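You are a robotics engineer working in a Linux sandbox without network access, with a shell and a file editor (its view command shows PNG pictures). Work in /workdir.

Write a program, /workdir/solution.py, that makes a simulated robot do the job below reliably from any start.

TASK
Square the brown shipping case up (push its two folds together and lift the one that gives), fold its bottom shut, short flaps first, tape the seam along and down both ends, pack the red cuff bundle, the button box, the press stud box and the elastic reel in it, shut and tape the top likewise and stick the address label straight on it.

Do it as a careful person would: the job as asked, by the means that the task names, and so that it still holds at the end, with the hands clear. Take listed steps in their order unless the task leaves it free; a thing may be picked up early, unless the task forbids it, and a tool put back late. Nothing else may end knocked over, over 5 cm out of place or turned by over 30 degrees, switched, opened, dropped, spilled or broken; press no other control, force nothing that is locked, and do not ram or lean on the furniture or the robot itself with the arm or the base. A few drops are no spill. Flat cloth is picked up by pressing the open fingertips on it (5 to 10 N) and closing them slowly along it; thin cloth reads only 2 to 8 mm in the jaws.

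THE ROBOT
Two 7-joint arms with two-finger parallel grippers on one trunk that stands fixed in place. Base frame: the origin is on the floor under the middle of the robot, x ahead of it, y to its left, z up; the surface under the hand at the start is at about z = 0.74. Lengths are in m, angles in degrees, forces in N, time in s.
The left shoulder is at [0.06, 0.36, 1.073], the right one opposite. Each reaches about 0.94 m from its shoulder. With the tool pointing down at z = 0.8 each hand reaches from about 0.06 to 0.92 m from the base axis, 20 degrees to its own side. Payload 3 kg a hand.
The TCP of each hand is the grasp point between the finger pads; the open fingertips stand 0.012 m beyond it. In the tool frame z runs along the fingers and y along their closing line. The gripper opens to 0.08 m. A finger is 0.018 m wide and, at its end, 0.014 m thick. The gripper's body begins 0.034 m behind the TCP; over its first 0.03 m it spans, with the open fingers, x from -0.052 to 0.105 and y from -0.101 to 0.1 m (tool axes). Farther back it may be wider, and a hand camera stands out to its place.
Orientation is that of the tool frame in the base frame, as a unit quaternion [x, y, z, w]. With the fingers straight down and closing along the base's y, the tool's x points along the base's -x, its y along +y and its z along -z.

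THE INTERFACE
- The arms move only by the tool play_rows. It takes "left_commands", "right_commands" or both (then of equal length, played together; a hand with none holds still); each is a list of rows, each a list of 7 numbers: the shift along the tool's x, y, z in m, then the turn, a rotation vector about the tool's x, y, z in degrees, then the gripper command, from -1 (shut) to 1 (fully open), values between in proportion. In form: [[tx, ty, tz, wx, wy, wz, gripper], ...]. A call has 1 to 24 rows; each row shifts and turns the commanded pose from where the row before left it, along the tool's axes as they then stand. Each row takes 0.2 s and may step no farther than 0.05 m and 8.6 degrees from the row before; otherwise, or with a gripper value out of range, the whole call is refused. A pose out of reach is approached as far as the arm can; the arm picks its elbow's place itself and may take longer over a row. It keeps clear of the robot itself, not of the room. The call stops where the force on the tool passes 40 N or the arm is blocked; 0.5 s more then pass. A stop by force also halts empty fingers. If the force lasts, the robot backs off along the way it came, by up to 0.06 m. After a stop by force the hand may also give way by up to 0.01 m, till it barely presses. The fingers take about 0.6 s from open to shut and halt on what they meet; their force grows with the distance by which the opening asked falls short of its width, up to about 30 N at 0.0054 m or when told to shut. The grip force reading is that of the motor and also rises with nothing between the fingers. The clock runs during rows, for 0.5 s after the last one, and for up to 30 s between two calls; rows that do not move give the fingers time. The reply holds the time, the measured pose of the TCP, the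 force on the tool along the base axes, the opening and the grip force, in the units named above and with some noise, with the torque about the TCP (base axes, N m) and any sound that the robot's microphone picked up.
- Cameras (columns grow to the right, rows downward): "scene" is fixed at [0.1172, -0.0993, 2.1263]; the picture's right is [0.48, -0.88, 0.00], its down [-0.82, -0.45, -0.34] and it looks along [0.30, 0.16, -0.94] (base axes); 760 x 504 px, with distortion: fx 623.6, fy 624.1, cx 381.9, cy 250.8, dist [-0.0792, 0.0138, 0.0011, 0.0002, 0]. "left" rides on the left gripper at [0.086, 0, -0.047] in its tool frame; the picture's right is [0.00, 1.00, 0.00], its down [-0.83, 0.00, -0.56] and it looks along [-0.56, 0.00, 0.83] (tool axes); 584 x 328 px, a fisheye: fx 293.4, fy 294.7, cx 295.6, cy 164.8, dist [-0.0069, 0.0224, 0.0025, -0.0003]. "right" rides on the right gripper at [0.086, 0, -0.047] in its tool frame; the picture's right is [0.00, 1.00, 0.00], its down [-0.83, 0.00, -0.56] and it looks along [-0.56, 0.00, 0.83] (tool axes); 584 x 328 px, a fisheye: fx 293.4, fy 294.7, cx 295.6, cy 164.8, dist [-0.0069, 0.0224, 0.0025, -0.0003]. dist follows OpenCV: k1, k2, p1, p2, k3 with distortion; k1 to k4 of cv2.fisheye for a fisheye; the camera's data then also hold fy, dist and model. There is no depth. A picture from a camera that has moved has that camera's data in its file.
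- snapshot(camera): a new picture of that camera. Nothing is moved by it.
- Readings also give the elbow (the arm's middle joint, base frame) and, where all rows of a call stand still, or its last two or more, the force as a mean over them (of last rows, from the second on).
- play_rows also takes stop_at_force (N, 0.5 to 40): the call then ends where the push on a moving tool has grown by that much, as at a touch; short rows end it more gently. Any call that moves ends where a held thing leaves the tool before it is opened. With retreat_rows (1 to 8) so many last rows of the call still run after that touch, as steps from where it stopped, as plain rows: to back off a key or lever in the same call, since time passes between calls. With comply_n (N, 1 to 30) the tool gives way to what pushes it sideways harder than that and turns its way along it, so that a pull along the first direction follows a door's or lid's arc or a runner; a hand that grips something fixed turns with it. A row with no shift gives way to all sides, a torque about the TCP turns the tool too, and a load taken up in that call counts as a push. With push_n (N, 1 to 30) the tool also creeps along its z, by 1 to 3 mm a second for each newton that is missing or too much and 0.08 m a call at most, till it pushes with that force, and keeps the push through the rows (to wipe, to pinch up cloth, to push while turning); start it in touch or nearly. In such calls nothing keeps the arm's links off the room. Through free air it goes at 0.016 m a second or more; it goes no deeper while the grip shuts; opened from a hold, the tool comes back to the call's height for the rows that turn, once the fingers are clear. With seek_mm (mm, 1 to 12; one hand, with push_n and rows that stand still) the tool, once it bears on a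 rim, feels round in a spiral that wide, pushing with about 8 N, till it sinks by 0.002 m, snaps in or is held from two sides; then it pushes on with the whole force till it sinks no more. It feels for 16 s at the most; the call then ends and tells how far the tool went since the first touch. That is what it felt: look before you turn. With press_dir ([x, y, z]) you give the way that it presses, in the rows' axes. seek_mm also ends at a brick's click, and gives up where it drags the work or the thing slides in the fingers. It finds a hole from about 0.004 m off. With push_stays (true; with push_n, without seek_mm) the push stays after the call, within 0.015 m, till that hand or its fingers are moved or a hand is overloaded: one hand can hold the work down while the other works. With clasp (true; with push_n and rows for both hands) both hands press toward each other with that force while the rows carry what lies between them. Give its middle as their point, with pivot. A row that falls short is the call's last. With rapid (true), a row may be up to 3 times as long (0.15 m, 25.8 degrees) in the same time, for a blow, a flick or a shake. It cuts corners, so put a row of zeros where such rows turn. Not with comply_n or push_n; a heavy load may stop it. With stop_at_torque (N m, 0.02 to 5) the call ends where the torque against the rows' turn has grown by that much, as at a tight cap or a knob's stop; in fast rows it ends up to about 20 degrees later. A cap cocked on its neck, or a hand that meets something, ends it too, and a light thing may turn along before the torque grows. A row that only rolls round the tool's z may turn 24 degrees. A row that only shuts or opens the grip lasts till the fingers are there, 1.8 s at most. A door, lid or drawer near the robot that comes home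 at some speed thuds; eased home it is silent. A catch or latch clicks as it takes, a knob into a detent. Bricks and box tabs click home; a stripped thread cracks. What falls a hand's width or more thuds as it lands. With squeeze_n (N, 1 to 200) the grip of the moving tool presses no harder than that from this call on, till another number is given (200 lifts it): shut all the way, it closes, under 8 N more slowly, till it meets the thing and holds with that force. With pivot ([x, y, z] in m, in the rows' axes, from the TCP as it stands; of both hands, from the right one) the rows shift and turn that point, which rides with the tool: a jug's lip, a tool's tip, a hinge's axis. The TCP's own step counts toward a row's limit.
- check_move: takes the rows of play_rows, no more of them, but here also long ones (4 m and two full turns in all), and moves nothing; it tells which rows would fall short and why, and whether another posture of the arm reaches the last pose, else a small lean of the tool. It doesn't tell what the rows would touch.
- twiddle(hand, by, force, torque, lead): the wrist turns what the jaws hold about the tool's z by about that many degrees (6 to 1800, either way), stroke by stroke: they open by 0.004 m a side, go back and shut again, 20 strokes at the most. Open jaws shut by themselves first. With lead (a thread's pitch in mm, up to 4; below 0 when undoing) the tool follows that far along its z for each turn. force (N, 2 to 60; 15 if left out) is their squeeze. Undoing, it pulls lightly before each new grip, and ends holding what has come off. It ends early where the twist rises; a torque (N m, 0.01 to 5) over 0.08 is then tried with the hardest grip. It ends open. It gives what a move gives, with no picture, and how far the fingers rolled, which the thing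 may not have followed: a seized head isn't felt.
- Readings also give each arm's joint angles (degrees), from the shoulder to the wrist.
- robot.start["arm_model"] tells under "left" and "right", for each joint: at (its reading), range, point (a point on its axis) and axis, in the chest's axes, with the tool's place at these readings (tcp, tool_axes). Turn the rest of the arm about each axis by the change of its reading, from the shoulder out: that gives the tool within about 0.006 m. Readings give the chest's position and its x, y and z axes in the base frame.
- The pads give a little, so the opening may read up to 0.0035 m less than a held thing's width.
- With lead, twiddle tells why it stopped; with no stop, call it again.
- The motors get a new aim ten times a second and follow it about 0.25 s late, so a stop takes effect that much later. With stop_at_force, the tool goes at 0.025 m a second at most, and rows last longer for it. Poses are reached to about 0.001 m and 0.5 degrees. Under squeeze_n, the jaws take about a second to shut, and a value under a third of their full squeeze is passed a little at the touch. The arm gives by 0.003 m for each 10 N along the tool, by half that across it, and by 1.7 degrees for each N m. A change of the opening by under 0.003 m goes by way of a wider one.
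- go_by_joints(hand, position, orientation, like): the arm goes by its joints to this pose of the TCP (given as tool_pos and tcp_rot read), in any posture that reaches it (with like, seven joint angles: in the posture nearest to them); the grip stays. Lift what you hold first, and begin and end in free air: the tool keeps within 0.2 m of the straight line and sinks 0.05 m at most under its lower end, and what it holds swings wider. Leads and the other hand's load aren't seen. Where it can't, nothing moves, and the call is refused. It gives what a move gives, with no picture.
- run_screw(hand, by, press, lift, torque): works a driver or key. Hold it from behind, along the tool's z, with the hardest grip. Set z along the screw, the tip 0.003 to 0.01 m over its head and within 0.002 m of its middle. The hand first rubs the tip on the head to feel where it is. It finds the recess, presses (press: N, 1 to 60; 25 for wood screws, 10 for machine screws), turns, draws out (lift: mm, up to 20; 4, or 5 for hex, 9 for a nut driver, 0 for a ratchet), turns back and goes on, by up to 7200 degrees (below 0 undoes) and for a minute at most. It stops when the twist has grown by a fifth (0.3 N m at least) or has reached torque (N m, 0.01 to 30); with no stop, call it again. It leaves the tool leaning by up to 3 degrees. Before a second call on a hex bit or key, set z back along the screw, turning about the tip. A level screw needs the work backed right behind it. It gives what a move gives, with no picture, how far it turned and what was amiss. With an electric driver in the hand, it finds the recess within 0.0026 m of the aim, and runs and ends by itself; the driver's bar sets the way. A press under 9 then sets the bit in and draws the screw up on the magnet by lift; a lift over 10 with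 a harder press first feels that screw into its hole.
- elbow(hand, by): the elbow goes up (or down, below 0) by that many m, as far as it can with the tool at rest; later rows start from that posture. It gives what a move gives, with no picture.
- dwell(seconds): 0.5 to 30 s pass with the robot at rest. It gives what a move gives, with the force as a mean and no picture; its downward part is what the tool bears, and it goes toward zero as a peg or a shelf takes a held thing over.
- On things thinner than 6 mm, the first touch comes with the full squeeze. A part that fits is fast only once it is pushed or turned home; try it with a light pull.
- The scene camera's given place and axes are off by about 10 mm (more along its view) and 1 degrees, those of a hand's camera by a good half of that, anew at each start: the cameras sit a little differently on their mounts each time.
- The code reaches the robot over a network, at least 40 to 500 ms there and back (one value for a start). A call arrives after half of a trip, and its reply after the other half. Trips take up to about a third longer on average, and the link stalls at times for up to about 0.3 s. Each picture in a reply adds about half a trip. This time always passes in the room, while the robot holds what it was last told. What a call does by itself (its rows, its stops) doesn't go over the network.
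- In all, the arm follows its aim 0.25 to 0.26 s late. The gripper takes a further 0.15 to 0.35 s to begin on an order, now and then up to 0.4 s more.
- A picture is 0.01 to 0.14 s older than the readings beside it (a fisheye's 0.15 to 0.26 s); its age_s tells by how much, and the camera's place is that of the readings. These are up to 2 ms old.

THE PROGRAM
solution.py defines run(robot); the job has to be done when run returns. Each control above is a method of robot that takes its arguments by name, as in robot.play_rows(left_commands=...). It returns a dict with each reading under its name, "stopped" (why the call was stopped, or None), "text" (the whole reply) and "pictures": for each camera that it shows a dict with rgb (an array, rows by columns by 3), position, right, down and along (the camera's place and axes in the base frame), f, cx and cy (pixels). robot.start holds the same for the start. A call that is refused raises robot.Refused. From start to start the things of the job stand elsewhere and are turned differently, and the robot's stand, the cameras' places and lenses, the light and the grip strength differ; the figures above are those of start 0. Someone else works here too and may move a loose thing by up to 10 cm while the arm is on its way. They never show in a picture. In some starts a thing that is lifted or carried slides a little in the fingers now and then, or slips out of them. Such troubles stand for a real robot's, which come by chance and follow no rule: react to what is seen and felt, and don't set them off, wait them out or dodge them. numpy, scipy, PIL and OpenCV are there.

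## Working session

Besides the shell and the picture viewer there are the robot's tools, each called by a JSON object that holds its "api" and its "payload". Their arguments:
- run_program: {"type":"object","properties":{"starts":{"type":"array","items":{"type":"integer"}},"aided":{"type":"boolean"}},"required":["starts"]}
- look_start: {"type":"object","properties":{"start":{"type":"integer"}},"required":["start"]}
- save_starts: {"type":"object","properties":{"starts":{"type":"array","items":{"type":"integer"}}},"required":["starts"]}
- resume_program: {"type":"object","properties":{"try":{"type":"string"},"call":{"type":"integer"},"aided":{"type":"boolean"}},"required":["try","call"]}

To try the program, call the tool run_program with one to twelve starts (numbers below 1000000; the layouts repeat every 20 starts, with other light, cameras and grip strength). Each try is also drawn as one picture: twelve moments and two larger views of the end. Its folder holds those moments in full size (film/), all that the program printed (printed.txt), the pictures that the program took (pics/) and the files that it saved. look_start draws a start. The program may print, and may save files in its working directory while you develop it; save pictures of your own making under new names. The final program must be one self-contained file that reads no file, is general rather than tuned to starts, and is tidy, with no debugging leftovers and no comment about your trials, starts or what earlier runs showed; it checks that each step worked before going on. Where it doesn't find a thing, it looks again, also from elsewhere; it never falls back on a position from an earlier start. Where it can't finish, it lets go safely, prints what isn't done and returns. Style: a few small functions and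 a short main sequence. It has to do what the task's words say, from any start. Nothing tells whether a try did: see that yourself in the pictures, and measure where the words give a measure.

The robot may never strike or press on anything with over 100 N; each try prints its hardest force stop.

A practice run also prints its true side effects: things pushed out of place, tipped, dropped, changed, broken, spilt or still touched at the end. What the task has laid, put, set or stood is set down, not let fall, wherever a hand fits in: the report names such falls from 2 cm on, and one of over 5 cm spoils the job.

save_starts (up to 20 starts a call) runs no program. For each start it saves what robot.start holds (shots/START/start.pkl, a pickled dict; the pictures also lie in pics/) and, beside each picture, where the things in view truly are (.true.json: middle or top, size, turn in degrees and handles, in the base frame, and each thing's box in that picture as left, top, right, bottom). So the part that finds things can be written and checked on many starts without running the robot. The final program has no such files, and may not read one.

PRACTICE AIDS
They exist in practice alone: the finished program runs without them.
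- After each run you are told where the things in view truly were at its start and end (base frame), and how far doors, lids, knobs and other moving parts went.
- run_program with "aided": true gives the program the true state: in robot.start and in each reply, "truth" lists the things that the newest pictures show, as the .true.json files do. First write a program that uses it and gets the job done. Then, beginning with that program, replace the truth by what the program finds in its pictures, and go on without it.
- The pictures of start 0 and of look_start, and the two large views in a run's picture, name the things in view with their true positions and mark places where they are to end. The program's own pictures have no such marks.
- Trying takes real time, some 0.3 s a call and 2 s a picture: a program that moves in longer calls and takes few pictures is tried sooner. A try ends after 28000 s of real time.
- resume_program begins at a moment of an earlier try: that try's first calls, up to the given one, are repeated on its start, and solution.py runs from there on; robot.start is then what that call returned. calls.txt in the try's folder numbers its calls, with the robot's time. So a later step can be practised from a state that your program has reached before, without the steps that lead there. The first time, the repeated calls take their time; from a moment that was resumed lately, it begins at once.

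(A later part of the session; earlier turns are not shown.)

```bash
cd /workdir && ls -la . src dev && wc -l src/* dev/*
```

```text
.:
total 136
drwxr-xr-x  9 agent agent  4096 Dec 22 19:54 .
drwxr-xr-x 22 root  root   4096 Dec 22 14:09 ..
-rw-r--r--  1 agent agent  3238 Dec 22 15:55 aik.py
-rw-r--r--  1 agent agent   789 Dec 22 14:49 an.py
drwxr-xr-x  2 agent agent  4096 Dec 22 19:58 dev
-rw-r--r--  1 agent agent  1220 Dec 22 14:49 k1.py
-rw-r--r--  1 agent agent  2495 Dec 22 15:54 k2.py
-rw-r--r--  1 agent agent  1134 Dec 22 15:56 k3.py
-rw-r--r--  1 agent agent   972 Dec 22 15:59 k4.py
-rw-r--r--  1 agent agent  1322 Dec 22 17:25 k5.py
-rw-r--r--  1 agent agent   617 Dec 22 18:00 k6.py
-rw-r--r--  1 agent agent  1701 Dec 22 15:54 lay.py
-rwxr-xr-x  1 agent agent    89 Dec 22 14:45 lg
-rw-r--r--  1 agent agent   568 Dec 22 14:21 mont.py
drwxr-xr-x  2 agent agent  4096 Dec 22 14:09 pics
drwxr-xr-x 49 agent agent  4096 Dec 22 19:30 runs
drwxr-xr-x 22 agent agent  4096 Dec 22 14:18 shots
-rw-r--r--  1 agent agent 23431 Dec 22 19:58 solution.py
drwxr-xr-x  2 agent agent  4096 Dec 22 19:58 src
drwxr-xr-x  3 agent agent  4096 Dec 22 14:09 start0
-rw-r--r--  1 agent agent  3868 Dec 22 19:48 t_cal.py
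-rw-r--r--  1 agent agent  2319 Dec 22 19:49 t_col.py
-rw-r--r--  1 agent agent   969 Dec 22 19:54 t_gun.py
-rw-r--r--  1 agent agent  1881 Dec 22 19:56 t_see.py
-rw-r--r--  1 agent agent   700 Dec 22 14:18 tr.py
drwxr-xr-x  2 agent agent  4096 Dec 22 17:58 v

dev:
total 148
drwxr-xr-x 2 agent agent 4096 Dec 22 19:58 .
drwxr-xr-x 9 agent agent 4096 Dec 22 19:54 ..
-rw-r--r-- 1 agent agent 6401 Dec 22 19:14 base.py
-rw-r--r-- 1 agent agent 1838 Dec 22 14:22 cam.py
-rw-r--r-- 1 agent agent 1774 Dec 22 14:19 e1.py
-rw-r--r-- 1 agent agent 2752 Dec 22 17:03 e10.py
-rw-r--r-- 1 agent agent 1059 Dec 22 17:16 e11.py
-rw-r--r-- 1 agent agent 2258 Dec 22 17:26 e12.py
-rw-r--r-- 1 agent agent  236 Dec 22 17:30 e13.py
-rw-r--r-- 1 agent agent  957 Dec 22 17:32 e13a.py
-rw-r--r-- 1 agent agent  750 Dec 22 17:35 e13b.py
-rw-r--r-- 1 agent agent 1025 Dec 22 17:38 e13c.py
-rw-r--r-- 1 agent agent  820 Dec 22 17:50 e13d.py
-rw-r--r-- 1 agent agent  535 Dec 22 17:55 e13e.py
-rw-r--r-- 1 agent agent 1061 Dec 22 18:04 e14.py
-rw-r--r-- 1 agent agent 1743 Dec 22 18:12 e15.py
-rw-r--r-- 1 agent agent 1983 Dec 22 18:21 e16.py
-rw-r--r-- 1 agent agent 1373 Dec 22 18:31 e17.py
-rw-r--r-- 1 agent agent 1441 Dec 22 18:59 e18.py
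-rw-r--r-- 1 agent agent  666 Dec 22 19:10 e19.py
-rw-r--r-- 1 agent agent  194 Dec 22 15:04 e2.py
-rw-r--r-- 1 agent agent 2768 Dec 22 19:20 e20.py
-rw-r--r-- 1 agent agent 2923 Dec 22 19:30 e21.py
-rw-r--r-- 1 agent agent 2377 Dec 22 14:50 e3.py
-rw-r--r-- 1 agent agent 2363 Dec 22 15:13 e4.py
-rw-r--r-- 1 agent agent 1442 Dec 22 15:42 e5.py
-rw-r--r-- 1 agent agent 1156 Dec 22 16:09 e6.py
-rw-r--r-- 1 agent agent 1845 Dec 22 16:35 e7.py
-rw-r--r-- 1 agent agent 1647 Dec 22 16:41 e8.py
-rw-r--r-- 1 agent agent 1701 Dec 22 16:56 e9.py
-rw-r--r-- 1 agent agent 2907 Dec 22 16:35 ik.py
-rw-r--r-- 1 agent agent 1527 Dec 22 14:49 kin.py
-rw-r--r-- 1 agent agent 9439 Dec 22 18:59 steps.py
-rw-r--r-- 1 agent agent 2033 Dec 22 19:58 x1.py

src:
total 36
drwxr-xr-x 2 agent agent  4096 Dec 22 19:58 .
drwxr-xr-x 9 agent agent  4096 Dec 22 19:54 ..
-rw-r--r-- 1 agent agent  1786 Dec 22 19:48 a_geo.py
-rw-r--r-- 1 agent agent 10072 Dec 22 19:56 b_see.py
-rw-r--r-- 1 agent agent  7209 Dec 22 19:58 c_arms.py
-rw-r--r-- 1 agent agent  2331 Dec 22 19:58 z_dev.py
   81 src/a_geo.py
  214 src/b_see.py
  152 src/c_arms.py
   38 src/z_dev.py
  114 dev/base.py
   33 dev/cam.py
   32 dev/e1.py
   43 dev/e10.py
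   14 dev/e11.py
   32 dev/e12.py
    3 dev/e13.py
   10 dev/e13a.py
   14 dev/e13b.py
   16 dev/e13c.py
   13 dev/e13d.py
    7 dev/e13e.py
   16 dev/e14.py
   23 dev/e15.py
   24 dev/e16.py
   17 dev/e17.py
   16 dev/e18.py
   11 dev/e19.py
    5 dev/e2.py
   35 dev/e20.py
   37 dev/e21.py
   36 dev/e3.py
   36 dev/e4.py
   24 dev/e5.py
   20 dev/e6.py
   26 dev/e7.py
   23 dev/e8.py
   26 dev/e9.py
   47 dev/ik.py
   25 dev/kin.py
  144 dev/steps.py
   27 dev/x1.py
 1434 total
```

```bash
cd /workdir && cat src/a_geo.py src/b_see.py
```

```text
"""Squares up, tapes, packs and labels the shipping case with two arms."""
import cv2
import numpy as np
from scipy.optimize import least_squares
from scipy.spatial.transform import Rotation

HANDS = ('left', 'right')
X, Y, UP = np.eye(3)
TABLE = .74


class Trouble(Exception):
    """A step did not work."""


def check(good, what):
    if not good:
        raise Trouble(what)


# ---------------------------------------------------------------- geometry (a pose is a 4 x 4 matrix)

def vec(*v):
    return np.array(v, float)


def sind(a):
    return np.sin(np.radians(a))


def cosd(a):
    return np.cos(np.radians(a))


def shift(*v):
    T = np.eye(4)
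    T[:3, 3] = np.ravel(v)
    return T


def turn(axis, degrees):
    T = np.eye(4)
    T[:3, :3] = Rotation.from_rotvec(axis * np.radians(degrees)).as_matrix()
    return T


def spot(x, y, yaw):
    """The frame of a thing that stands on the table."""
    return shift(x, y, TABLE) @ turn(UP, yaw)


def yaw_of(T):
    return np.degrees(np.arctan2(T[1, 0], T[0, 0]))


def put(T, points):
    return np.asarray(points) @ T[:3, :3].T + T[:3, 3]


def inv(T):
    return np.linalg.inv(T)


def apart(a, b):
    """Distance and angle between two poses."""
    return np.linalg.norm(a[:3, 3] - b[:3, 3]), np.degrees(Rotation.from_matrix(a[:3, :3].T @ b[:3, :3]).magnitude())


def blend(a, b, n):
    """n even steps from pose a to pose b."""
    axis = Rotation.from_matrix(a[:3, :3].T @ b[:3, :3]).as_rotvec(degrees=True)
    return [shift((b[:3, 3] - a[:3, 3]) * k / n) @ a @ turn(axis, k / n) for k in range(1, n + 1)]


def count(a, b, step, swivel):
    distance, angle = apart(a, b)
    return max(1, int(np.ceil(max(distance / step, angle / swivel) - 1e-6)))


def lifted(T, height):
    return shift(0, 0, height) @ T


# ---------------------------------------------------------------- seeing

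class View:
    """A picture of a hand camera; its colours are log ratios to those of the table."""

    def __init__(self, picture, hand):
        self.hand, self.rgb = hand, picture['rgb']
        self.pose = np.eye(4)
        self.pose[:3] = np.c_[picture['right'], picture['down'], picture['along'], picture['position']]
        self.focal, self.centre = vec(picture['f'], picture['fy']), vec(picture['cx'], picture['cy'])
        self.lens = [*picture['dist'][::-1], 1]
        logs = np.log(cv2.GaussianBlur(self.rgb.astype(np.float32), (0, 0), .7) + 3)
        self.colour = logs @ np.float32([[1, 0, 0], [-1, -1, 1], [0, 1, 0]])

    def correct(self, mount, table):
        self.pose, self.colour = self.pose @ mount, self.colour - table
        return self

    def sample(self, image, points, outside=0):
        """The image's values where a grid of points in the room is seen."""
        c = put(inv(self.pose), points)
        r = np.hypot(c[..., :1], c[..., 1:2]) + 1e-9
        t = np.minimum(np.arctan2(r, c[..., 2:]), 1.4)
        pixels = c[..., :2] * t * np.polyval(self.lens, t * t) / r * self.focal + self.centre
        return cv2.remap(image, np.float32(pixels), None, cv2.INTER_LINEAR, borderValue=(outside,) * 3)

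    def weight(self, tint):
        return np.float32(np.clip(tint(*np.moveaxis(self.colour, -1, 0)), -1, 1))


def plane(height, cell, xs=(.15, 1.15), ys=(-.8, .8)):
    x, y = np.mgrid[xs[0]:xs[1]:cell, ys[0]:ys[1]:cell]
    return np.dstack([x, y, np.full_like(x, TABLE + height)])


def table_colour(views):
    found = np.vstack([v.sample(v.colour, plane(0, .01, (.55, .72), (-.6, .6)), 99).reshape(-1, 3) for v in views])
    found = found[found[:, 2] < 6]
    colour = np.median(found, 0)
    for _ in range(10):
        colour = found[np.hypot(*(found - colour)[:, :2].T) < .035].mean(0)
    return colour


def landmarks(view, table):
    """Rays to the picture's features, whether they lie on bare table, and their descriptors."""
    grid = plane(0, .0012)
    grey = cv2.createCLAHE(3, (4, 4)).apply(cv2.cvtColor(view.rgb, cv2.COLOR_RGB2GRAY))
    seen = view.sample(cv2.erode(np.full_like(grey, 255), np.ones((9, 9)), borderValue=0), grid)
    keys, descriptors = cv2.SIFT_create(2000, contrastThreshold=.015).detectAndCompute(view.sample(grey, grid), seen)
    points = grid[0, 0] + .0012 * np.array([[k.pt[1] - .25, k.pt[0] - .25, 0] for k in keys])
    strange = cv2.dilate(np.hypot(*(cv2.blur(view.colour, (3, 3)) - table).T[:2]).T, np.ones((9, 9)))
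    rays = put(inv(view.pose), points)
    return np.c_[rays / np.linalg.norm(rays, axis=1)[:, None], view.sample(strange, points[None])[0] < .07], descriptors


def calibrate(views, tables):
    """Each camera's true place on its mount: rays to one feature must meet, on bare table at its height."""
    marks = [landmarks(v, tables[v.hand]) for v in views]
    pairs = np.array([[i, j, *marks[i][0][m.queryIdx], *marks[j][0][m.trainIdx]]
                      for i in range(len(views)) for j in range(i)
                      for m, n in cv2.BFMatcher().knnMatch(marks[i][1], marks[j][1], k=2) if m.distance < .8 * n.distance])

    def mounts(x):
        return {hand: shift(m[:3]) @ turn(m[3:], 1) for hand, m in zip(HANDS, x.reshape(2, 6))}

    def meet(x, pairs):
        mount = mounts(x)
        A, B = np.array([v.pose @ mount[v.hand] for v in views])[pairs[:, :2].T.astype(int)]
        a, b = np.einsum('nij,nj->ni', A[:, :3, :3], pairs[:, 2:5]), np.einsum('nij,nj->ni', B[:, :3, :3], pairs[:, 6:9])
        n, base = np.cross(a, b), B[:, :3, 3] - A[:, :3, 3]
        sine = np.linalg.norm(n, axis=1) + 1e-9
        return (base * n).sum(1) / sine, A[:, 2, 3] + a[:, 2] * (np.cross(base, b) * n).sum(1) / sine ** 2 - TABLE, sine

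    x, spread = np.zeros(12), np.tile([.006] * 3 + [.6] * 3, 2)
    for gate in (.02, .006, .003):
        miss, height, sine = meet(x, pairs)
        good = (abs(miss) < gate) & (sine > .15) & (abs(height - .1) < .15)
        kept, bare = pairs[good], (pairs[:, 5] * pairs[:, 9] * (abs(height) < 2 * gate))[good]

        def errors(x):
            miss, height, sine = meet(x, kept)
            return np.r_[miss / gate * 4, height * sine * bare / gate * 3, x / spread]
        x = least_squares(errors, x, x_scale=spread, loss='soft_l1').x
    return mounts(x)


def brick(xs, ys, zs):
    return np.array([[x, y, z] for x in xs for y in ys for z in zs], float)


def drum(x, y, radius, zs):
    return np.array([[x + radius * cosd(a), y + radius * sind(a), z] for a in range(0, 360, 15) for z in zs])


def card(r, b, _):
    t = 6.5 * r - 5.1 * b
    return np.where((t < -1.1) | (.62 * r + .78 * b > .2), -.1, 2.2 * t - 1.1)


def red(r, b, _):
    return np.minimum(5 * (r - .45), 6 * (b + .15))


def neutral(r, b, _):
    return 10 * (b - .13)


def white(r, b, light):
    return np.minimum(4 * (light + .1), 14 * (b - .14))


class Thing:
    """What a thing looks like: convex solids of one tint; it is sought at a height and at some yaws."""

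    def __init__(self, name, tint, solids, height, yaws):
        self.name, self.tint, self.solids, self.height, self.yaws = name, tint, solids, height, yaws


ALL_ROUND = range(-90, 90, 5)
FLAT = Thing('shipping case', card, [brick((-.107, .259), (-.125, .125), (0, .009))], .008, range(-150, -20, 3))
GUN = Thing('tape gun', red, [drum(.036, .0095, .035, (.0535,)), brick((-.151, -.026), (-.026, -.0095), (.012, .046))], .05, range(-90, 90, 4))
LABEL = Thing('address label', white, [brick((-.057, .057), (-.038, .038), (.075,))], .075, range(-80, 80, 4))
TRAY = Thing('tray', neutral, [brick((-.1, .1), (-.135, .135), (0, .016))], .012, ALL_ROUND)
LEAFLET = Thing('leaflet', white, [brick((0, .05), (-.21, .21), (0,))], 0, range(-40, 40, 2))
CUFFS = Thing('red cuff bundle', red, [brick((-.056, .056), (-.025, .025), (.004, .04))], .035, ALL_ROUND)
BUTTONS = Thing('button box', lambda r, b, _: 5 * (b - r - .75), [brick((-.0375, .0375), (-.024, .024), (.004, .04))], .035, ALL_ROUND)
STUDS = Thing('press stud box', lambda r, b, _: 6 * (-r - b - .02), [brick((-.033, .033), (-.022, .022), (.004, .044))], .04, ALL_ROUND)
REEL = Thing('elastic reel', white, [drum(0, 0, .0178, (.048,))], .048, [0])


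def draw(outlines, shape):
    image = np.zeros(shape, np.uint8)
    for outline in outlines:
        cv2.fillConvexPoly(image, cv2.convexHull(np.int32(np.round(outline * 16))), 255, cv2.LINE_AA, 4)
    return image


def search(views, thing, allowed):
    """The best match for the thing's outline in a map of the table, and how clear that match is (up to 2)."""
    cell, grid = .004, plane(thing.height, .004)
    maps = np.array([v.sample(v.weight(thing.tint), grid, np.nan) for v in views])
    chart = np.float32(np.nansum(maps, 0) / np.maximum(np.isfinite(maps).sum(0), 1))
    if thing is not REEL:
        chart = cv2.morphologyEx(chart, cv2.MORPH_CLOSE, cv2.getStructuringElement(cv2.MORPH_ELLIPSE, (13, 13)))
    half, mask = int(max(np.hypot(*s.T[:2]).max() for s in thing.solids) / cell) + 6, allowed(grid)
    best = (-9, None)
    for yaw in thing.yaws:
        inside = np.float32(draw([put(turn(UP, yaw), s)[:, 1::-1] / cell + half for s in thing.solids], (2 * half + 1,) * 2))
        ring = cv2.dilate(inside, cv2.getStructuringElement(cv2.MORPH_ELLIPSE, (7, 7))) - inside
        match = np.where(mask, cv2.filter2D(chart, -1, inside / inside.sum() - ring / ring.sum()), -9)
        if match.max() > best[0]:
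            best = (match.max(), vec(*grid.reshape(-1, 3)[match.argmax(), :2], yaw))
    return best


def fit(views, tint, solids, x, steps, slack=.03):
    """Adjusts x until the silhouette of solids(x) covers the tint best; also gives the mean tint in it."""
    corners, windows = np.vstack(solids(x)), []
    middle = (corners.max(0) + corners.min(0)) / 2
    for view in views:
        eye = view.pose[:3, 3]
        axes = Rotation.align_vectors([middle - eye], [UP])[0].as_matrix()
        seen = (corners - eye) @ axes
        span = min(2., ((abs(seen[:, :2]).max(1) + slack) / np.maximum(seen[:, 2], .02)).max())
        across, down = np.meshgrid(*[np.linspace(-span, span, 401)] * 2)
        weight = view.sample(view.weight(tint), eye + np.dstack([across, down, np.ones_like(down)]) @ axes.T)
        windows.append((eye, axes, 200 / span, weight))

    def cover(x):
        total, area, parts = 0, 0, solids(x)
        for eye, axes, scale, weight in windows:
            seen = [(s - eye) @ axes for s in parts]
            image = draw([s[:, :2] / np.maximum(s[:, 2:], .02) * scale + 200 for s in seen], weight.shape)
            total += cv2.sumElems(cv2.multiply(weight, image, dtype=cv2.CV_32F))[0]
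            area += cv2.sumElems(image)[0]
        return total, total / max(area, 1)

    best, steps = cover(x), np.diag(steps)
    for _ in range(6):
        for _ in range(10):
            before = best
            for step in (*steps, *-steps):
                trial = cover(x + step)
                if trial > best:
                    best, x = trial, x + step
            if best is before:
                break
        steps = steps / 2
    return x, best[1]


def locate(views, thing, allowed=lambda grid: True):
    """The thing's frame on the table, or None where these views don't show it."""
    clear, x = search(views, thing, allowed)
    if clear < .6:
        return None
    if thing is not LEAFLET:
        x = fit(views, thing.tint, lambda x: [put(spot(*x), s) for s in thing.solids], x, (.004, .004, 4))[0]
    return spot(*x)


def near(T, radius):
    return lambda grid: np.hypot(*(grid - T[:3, 3]).T[:2]).T < radius


def front_edge(views):
    """How far ahead the table begins."""
    grid = plane(0, .004, ys=(-.5, .5))
    bare = np.array([v.sample(v.weight(lambda r, b, _: 20 * (.1 - np.hypot(r, b))), grid, np.nan) for v in views])
    share = (bare > 0).sum((0, 2)) / np.maximum(np.isfinite(bare).sum((0, 2)), 1)
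    return grid[np.argmax(np.convolve(share, [1] * 8 + [-1] * 8, 'same')[:130]), 0, 0]
```

```bash
cd /workdir && cat src/c_arms.py src/z_dev.py dev/x1.py
```

```text
# ---------------------------------------------------------------- the arms

SHOULDER = {'left': vec(.06, .36, 1.073), 'right': vec(.06, -.36, 1.073)}
LIMITS = np.radians([[-164, 164], [-99, 99], [-164, 164], [6, 174], [-164, 164], [-33, 179], [-209, 119]])
UPPER, FORE = vec(.0825, 0, .316), vec(-.0825, 0, .384)
HIGH = TABLE + .37


def leaning(lean):
    """Fingers down and closing along y, the camera toward +x, the wrist leaning that way."""
    return turn(Y, lean) @ turn(X, 180)


def postures(hand, T):
    """All joint postures that give a pose, sampled over the last joint."""
    def about(axis, q):
        return Rotation.from_euler(axis, q[:, None])
    sign, q7 = (1 if hand == 'right' else -1), np.linspace(*LIMITS[6], 90)
    link = Rotation.from_matrix(T[:3, :3]) * about('z', -sign * q7)
    wrist = T[:3, 3] + link.apply(vec(.088, 0, -.207)) - SHOULDER[hand]
    bend = ((wrist ** 2).sum(1) - UPPER @ UPPER - FORE @ FORE) / (2 * np.linalg.norm(UPPER) * np.linalg.norm(FORE))
    q4 = np.arccos(np.clip(bend, -1, 1)) + np.arctan2(.0825, .316) + np.arctan2(.0825, .384)
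    m, k = -about('y', -q4).apply(UPPER) - FORE, link.inv().apply(-wrist)
    side, found = m[:, 0] ** 2 - k[:, 1] ** 2, []
    for x in (np.sqrt(abs(side)), -np.sqrt(abs(side))):
        q6 = (np.arctan2(x, m[:, 2]) - np.arctan2(k[:, 0], k[:, 2]) + 1.8) % (2 * np.pi) - 1.8
        q5 = (np.arctan2(m[:, 1], m[:, 0]) - np.arctan2(k[:, 1], x) + np.pi) % (2 * np.pi) - np.pi
        M = (link * (about('y', q4) * about('z', q5) * about('y', q6)).inv()).as_matrix()
        f = np.where(M[:, 0, 2] < 0, -1, 1)
        q1, q3 = np.arctan2(f * M[:, 1, 2], f * M[:, 0, 2]), np.arctan2(f * M[:, 2, 1], -f * M[:, 2, 0])
        q2 = f * np.arccos(np.clip(M[:, 2, 2], -1, 1))
        found.append(np.c_[sign * q1, q2, sign * q3, q4, sign * q5, q6, q7][(side > 0) & (abs(bend) < 1)])
    return np.vstack(found)


def ease(hand, way):
    """How far (degrees) the arm can stay from its joint limits along a way, and the posture to begin it in."""
    way = way[:1] + [T for a, b in zip(way, way[1:]) for T in blend(a, b, count(a, b, .06, 15))]
    value, later = None, None
    for T in way[::-1]:
        Q = postures(hand, T)
        if not len(Q):
            return -99, None
        worth = np.minimum(np.degrees(np.minimum(Q - LIMITS[:, 0], LIMITS[:, 1] - Q).min(1)), 30) - 6 * abs(Q[:, 2])
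        if later is not None:
            jump = abs(Q[:, None] - later[None])[..., [1, 3, 4, 5, 6]].max(2)
            worth = np.minimum(worth, np.where(jump < .6, value - .2 * jump, -99).max(1))
        value, later = worth, Q
    return value.max(), np.degrees(later[value.argmax()])


class Arms:
    """Moves the hands through poses in the base frame, and keeps what they feel and hear."""

    def __init__(self, robot):
        self.robot, self.now, self.heard = robot, robot.start, []
        self.aim = {hand: self.pose(hand) for hand in HANDS}
        self.grip = {hand: 1. for hand in HANDS}
        self.mounts = self.tables = None

    def pose(self, hand):
        T = shift(self.now[hand + '_tool_pos'])
        T[:3, :3] = Rotation.from_quat(self.now[hand + '_tcp_rot']).as_matrix()
        return T

    def force(self, hand):
        return np.array(self.now[hand + '_force'])

    def gap(self, hand):
        return self.now[hand + '_finger_gap']

    def note(self, reply):
        self.now = reply
        self.heard += [word for line in reply['text'].split('\n') if line.startswith('heard:') for word in line[7:].split(', ')]
        return reply['stopped']

    def trust(self, *hands):
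        """Counts further moves from where the hands truly are."""
        for hand in hands:
            self.aim[hand] = shift(self.pose(hand)[:3, 3] - self.aim[hand][:3, 3]) @ self.aim[hand]

    def move(self, ways, step=.045, swivel=8, still=0, **options):
        """Plays one list of poses for each hand; true if it ended early at the touch asked for."""
        rows = {hand: [] for hand in ways}
        for poses in zip(*ways.values()):
            n = max(count(self.aim[hand], T, step, swivel) for hand, T in zip(ways, poses))
            for hand, T in zip(ways, poses):
                for after in blend(self.aim[hand], T, n):
                    change = inv(self.aim[hand]) @ after
                    twist = Rotation.from_matrix(change[:3, :3]).as_rotvec(degrees=True)
                    rows[hand].append([*change[:3, 3].tolist(), *twist.tolist(), self.grip[hand]])
                    self.aim[hand] = after
        rows = {hand + '_commands': r + [[0.] * 6 + [self.grip[hand]]] * still for hand, r in rows.items()}
        for first in range(0, max(map(len, rows.values())), 24):
            stopped = self.note(self.robot.play_rows(**{key: r[first:first + 24] for key, r in rows.items()}, **options))
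            if stopped and 'stop_at_force' in options and 'now the measured' not in stopped:
                self.trust(*ways)
                return True
            if stopped or 'reach' in self.now['text']:
                self.aim = {hand: self.pose(hand) for hand in HANDS}
                raise Trouble(stopped or 'a pose was out of reach')
        return False

    def go(self, hand, *poses, **options):
        return self.move({hand: poses}, **options)

    def open(self, hand, width):
        self.grip[hand] = float(np.clip(width / .04 - 1, -1, 1))

    def jaws(self, hand, width, **options):
        self.open(hand, width)
        self.go(hand, self.aim[hand], still=6, **options)
        return self.gap(hand)

    def wait(self, seconds):
        self.note(self.robot.dwell(seconds=seconds))

    def rise(self, *hands):
        low = [hand for hand in hands if self.aim[hand][2, 3] < HIGH - .01]
        if low:
            self.move({hand: [raised(self.aim[hand])] for hand in low})

    def swing(self, ways):
        """Brings each hand high over the start of its way, in the posture that suits the whole way."""
        self.rise(*ways)
        for hand, way in ways.items():
            goal = raised(way[0])
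            like = ease(hand, [goal, *way])[1]
            check(like is not None, 'a pose is out of reach')
            stopped = self.note(self.robot.go_by_joints(
                hand=hand, position=goal[:3, 3].tolist(), like=like.tolist(),
                orientation=Rotation.from_matrix(goal[:3, :3]).as_quat().tolist()))
            self.aim[hand] = self.pose(hand) if stopped else goal
            check(not stopped, stopped)

    def look(self, *hands):
        self.move({hand: [self.aim[hand]] for hand in hands}, still=1)
        views = [View(self.robot.snapshot(camera=hand)['pictures'][hand], hand) for hand in hands]
        return [v.correct(self.mounts[v.hand], self.tables[v.hand]) for v in views] if self.mounts else views


def raised(T):
    return lifted(T, max(0, HIGH - T[2, 3]))


def overview(hand, number):
    """One of three poses from which the hand's camera sees much of the table."""
    x, y, azimuth, tilt = ((.38, .22, 180, 20), (.55, .4, 90, 25), (.74, .22, 10, 15))[number]
    side = 1 if hand == 'left' else -1
    return spot(x, y * side, azimuth * side) @ shift(0, 0, .52) @ leaning(tilt - 34) @ shift(-.086, 0, .047)


# ---------------------------------------------------------------- development only
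import builtins, pickle, sys
np.set_printoptions(precision=4, suppress=True, linewidth=170)
TRUTH = {}
def log(*a):
    with open('log.txt', 'a') as f: builtins.print(*a, file=f)
class Spy:
    def __init__(s, robot):
        s.r, s.start, s.Refused, s.n = robot, robot.start, robot.Refused, 0; s.keep(robot.start)
    def keep(s, rep):
        s.last = rep if 't' in rep else s.last
        for t in rep.get('truth') or []: TRUTH[t['name']] = t
        return rep
    def __getattr__(s, name):
        def call(**kw):
            s.n += 1; rep = s.keep(getattr(s.r, name)(**kw)); f = sys._getframe(1); where = []
            while f and f.f_code.co_name != 'run':
                if f.f_code.co_name not in ('move', 'go', '<listcomp>', '<dictcomp>'): where.append(f'{f.f_code.co_name}:{f.f_lineno}')
                f = f.f_back
            extra = [l for l in rep['text'].split('\n') if (':' not in l[:22] and 'allow a turn' not in l) or l.startswith('heard')]
            with open('trace.txt', 'a') as o:
                if name == 'snapshot':
                    builtins.print(s.n, 'snap', kw['camera'], '<'.join(where), state(rep), file=o)
                    with open('truths.pkl', 'ab') as p: pickle.dump((s.n, kw['camera'], where, rep.get('truth')), p)
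                else:
                    hs = [h for h in HANDS if h + '_commands' in kw or kw.get('hand') == h or name == 'dwell']
                    builtins.print(s.n, f"{rep['t']:.0f}s", '<'.join(where), *[f"{h[0]} {np.round(rep[h + '_tool_pos'], 3)} F{np.array(rep[h + '_force'])} T{np.array(rep[h + '_ft_torque'])} g{rep[h + '_finger_gap']} m{np.min([np.array(rep[h + '_joint angles']) - np.degrees(LIMITS[:, 0]), np.degrees(LIMITS[:, 1]) - rep[h + '_joint angles']]):.0f}" for h in hs], *extra, file=o)
            return rep
        return call
def state(rep):
    s = ''
    for t in rep.get('truth') or []:
        n = t['name']
        if n in ('brown shipping case', 'address label'): s += f" {n[-5:]} {t['centre']} {t['yaw']} {t['tilt']};"
        elif 'now' in t and (abs(t['now']) > 1.5 and 'wall' not in n or 'wall' in n and 'w=' not in s): s += ' ' + ''.join(w[0] if w not in ('back', 'bottom') else w[:2] for w in n.split()[3:]) + f"={t['now']:g}"
    return s
def run(robot):
    robot = Spy(robot); arms = Arms(robot); views = [View(robot.start['pictures'][h], h) for h in HANDS]
    for k in range(3):
        arms.move({h: [overview(h, k)] for h in HANDS}); views += arms.look(*HANDS)
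    pickle.dump(TRUTH, open('truth.pkl', 'wb'))
    arms.tables = {h: table_colour([v for v in views if v.hand == h]) for h in HANDS}; arms.mounts = calibrate(views, arms.tables)
    t = TRUTH['address label']; L = spot(*t['centre'][:2], t['yaw'] + 90); F = TRUTH['brown shipping case']; F = spot(*F['centre'][:2], F['yaw'])
    k = int(abs(L[0, 3] * 1000)) % 4; pitch, depth = ((40, .012), (40, .018), (55, .012), (55, .018))[k]; log('variant', pitch, depth)
    opts = []
    for roll in (90, -90):
        def pinch(L, z, back=0): return L @ shift(-.057, 0, z) @ turn(UP, 180) @ leaning(90 - pitch) @ turn(UP, roll) @ shift(0, 0, depth - .012 - back)
        goal = F @ shift(.15, 0, 0) @ turn(UP, 90)
        W = [pinch(L, .075, .05), pinch(L, .075), pinch(L, .2), pinch(goal, .15), pinch(goal, .1)]
        opts.append((ease('right', [raised(W[0])] + W)[0], roll, W))
    log([(round(o[0]), o[1]) for o in opts]); _, roll, W = max(opts, key=lambda o: o[0])
    def watch(T):
        V = T @ shift(0, .2, .17) @ turn(UP, 90) @ leaning(22) @ shift(-.086, 0, .047); return V
    try:
        arms.swing({'left': [watch(L)]}); arms.go('left', watch(L))
        arms.open('right', .03); arms.swing({'right': W}); arms.go('right', W[0]); arms.trust('right'); arms.look('right')
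        arms.go('right', W[1], step=.008); arms.look('left')
        arms.jaws('right', 0); arms.look('left', 'right')
        arms.go('right', L @ shift(-.02, 0, .015) @ inv(L) @ W[1], step=.004); arms.look('left')
        arms.go('right', L @ shift(-.06, 0, .06) @ inv(L) @ W[1], step=.008); arms.look('left')
        arms.go('right', L @ shift(-.1, 0, .12) @ inv(L) @ W[1], step=.012); arms.look('left', 'right')
        arms.jaws('right', .012); arms.look('left')
    except (Trouble, robot.Refused) as e: log('trouble', e)
```

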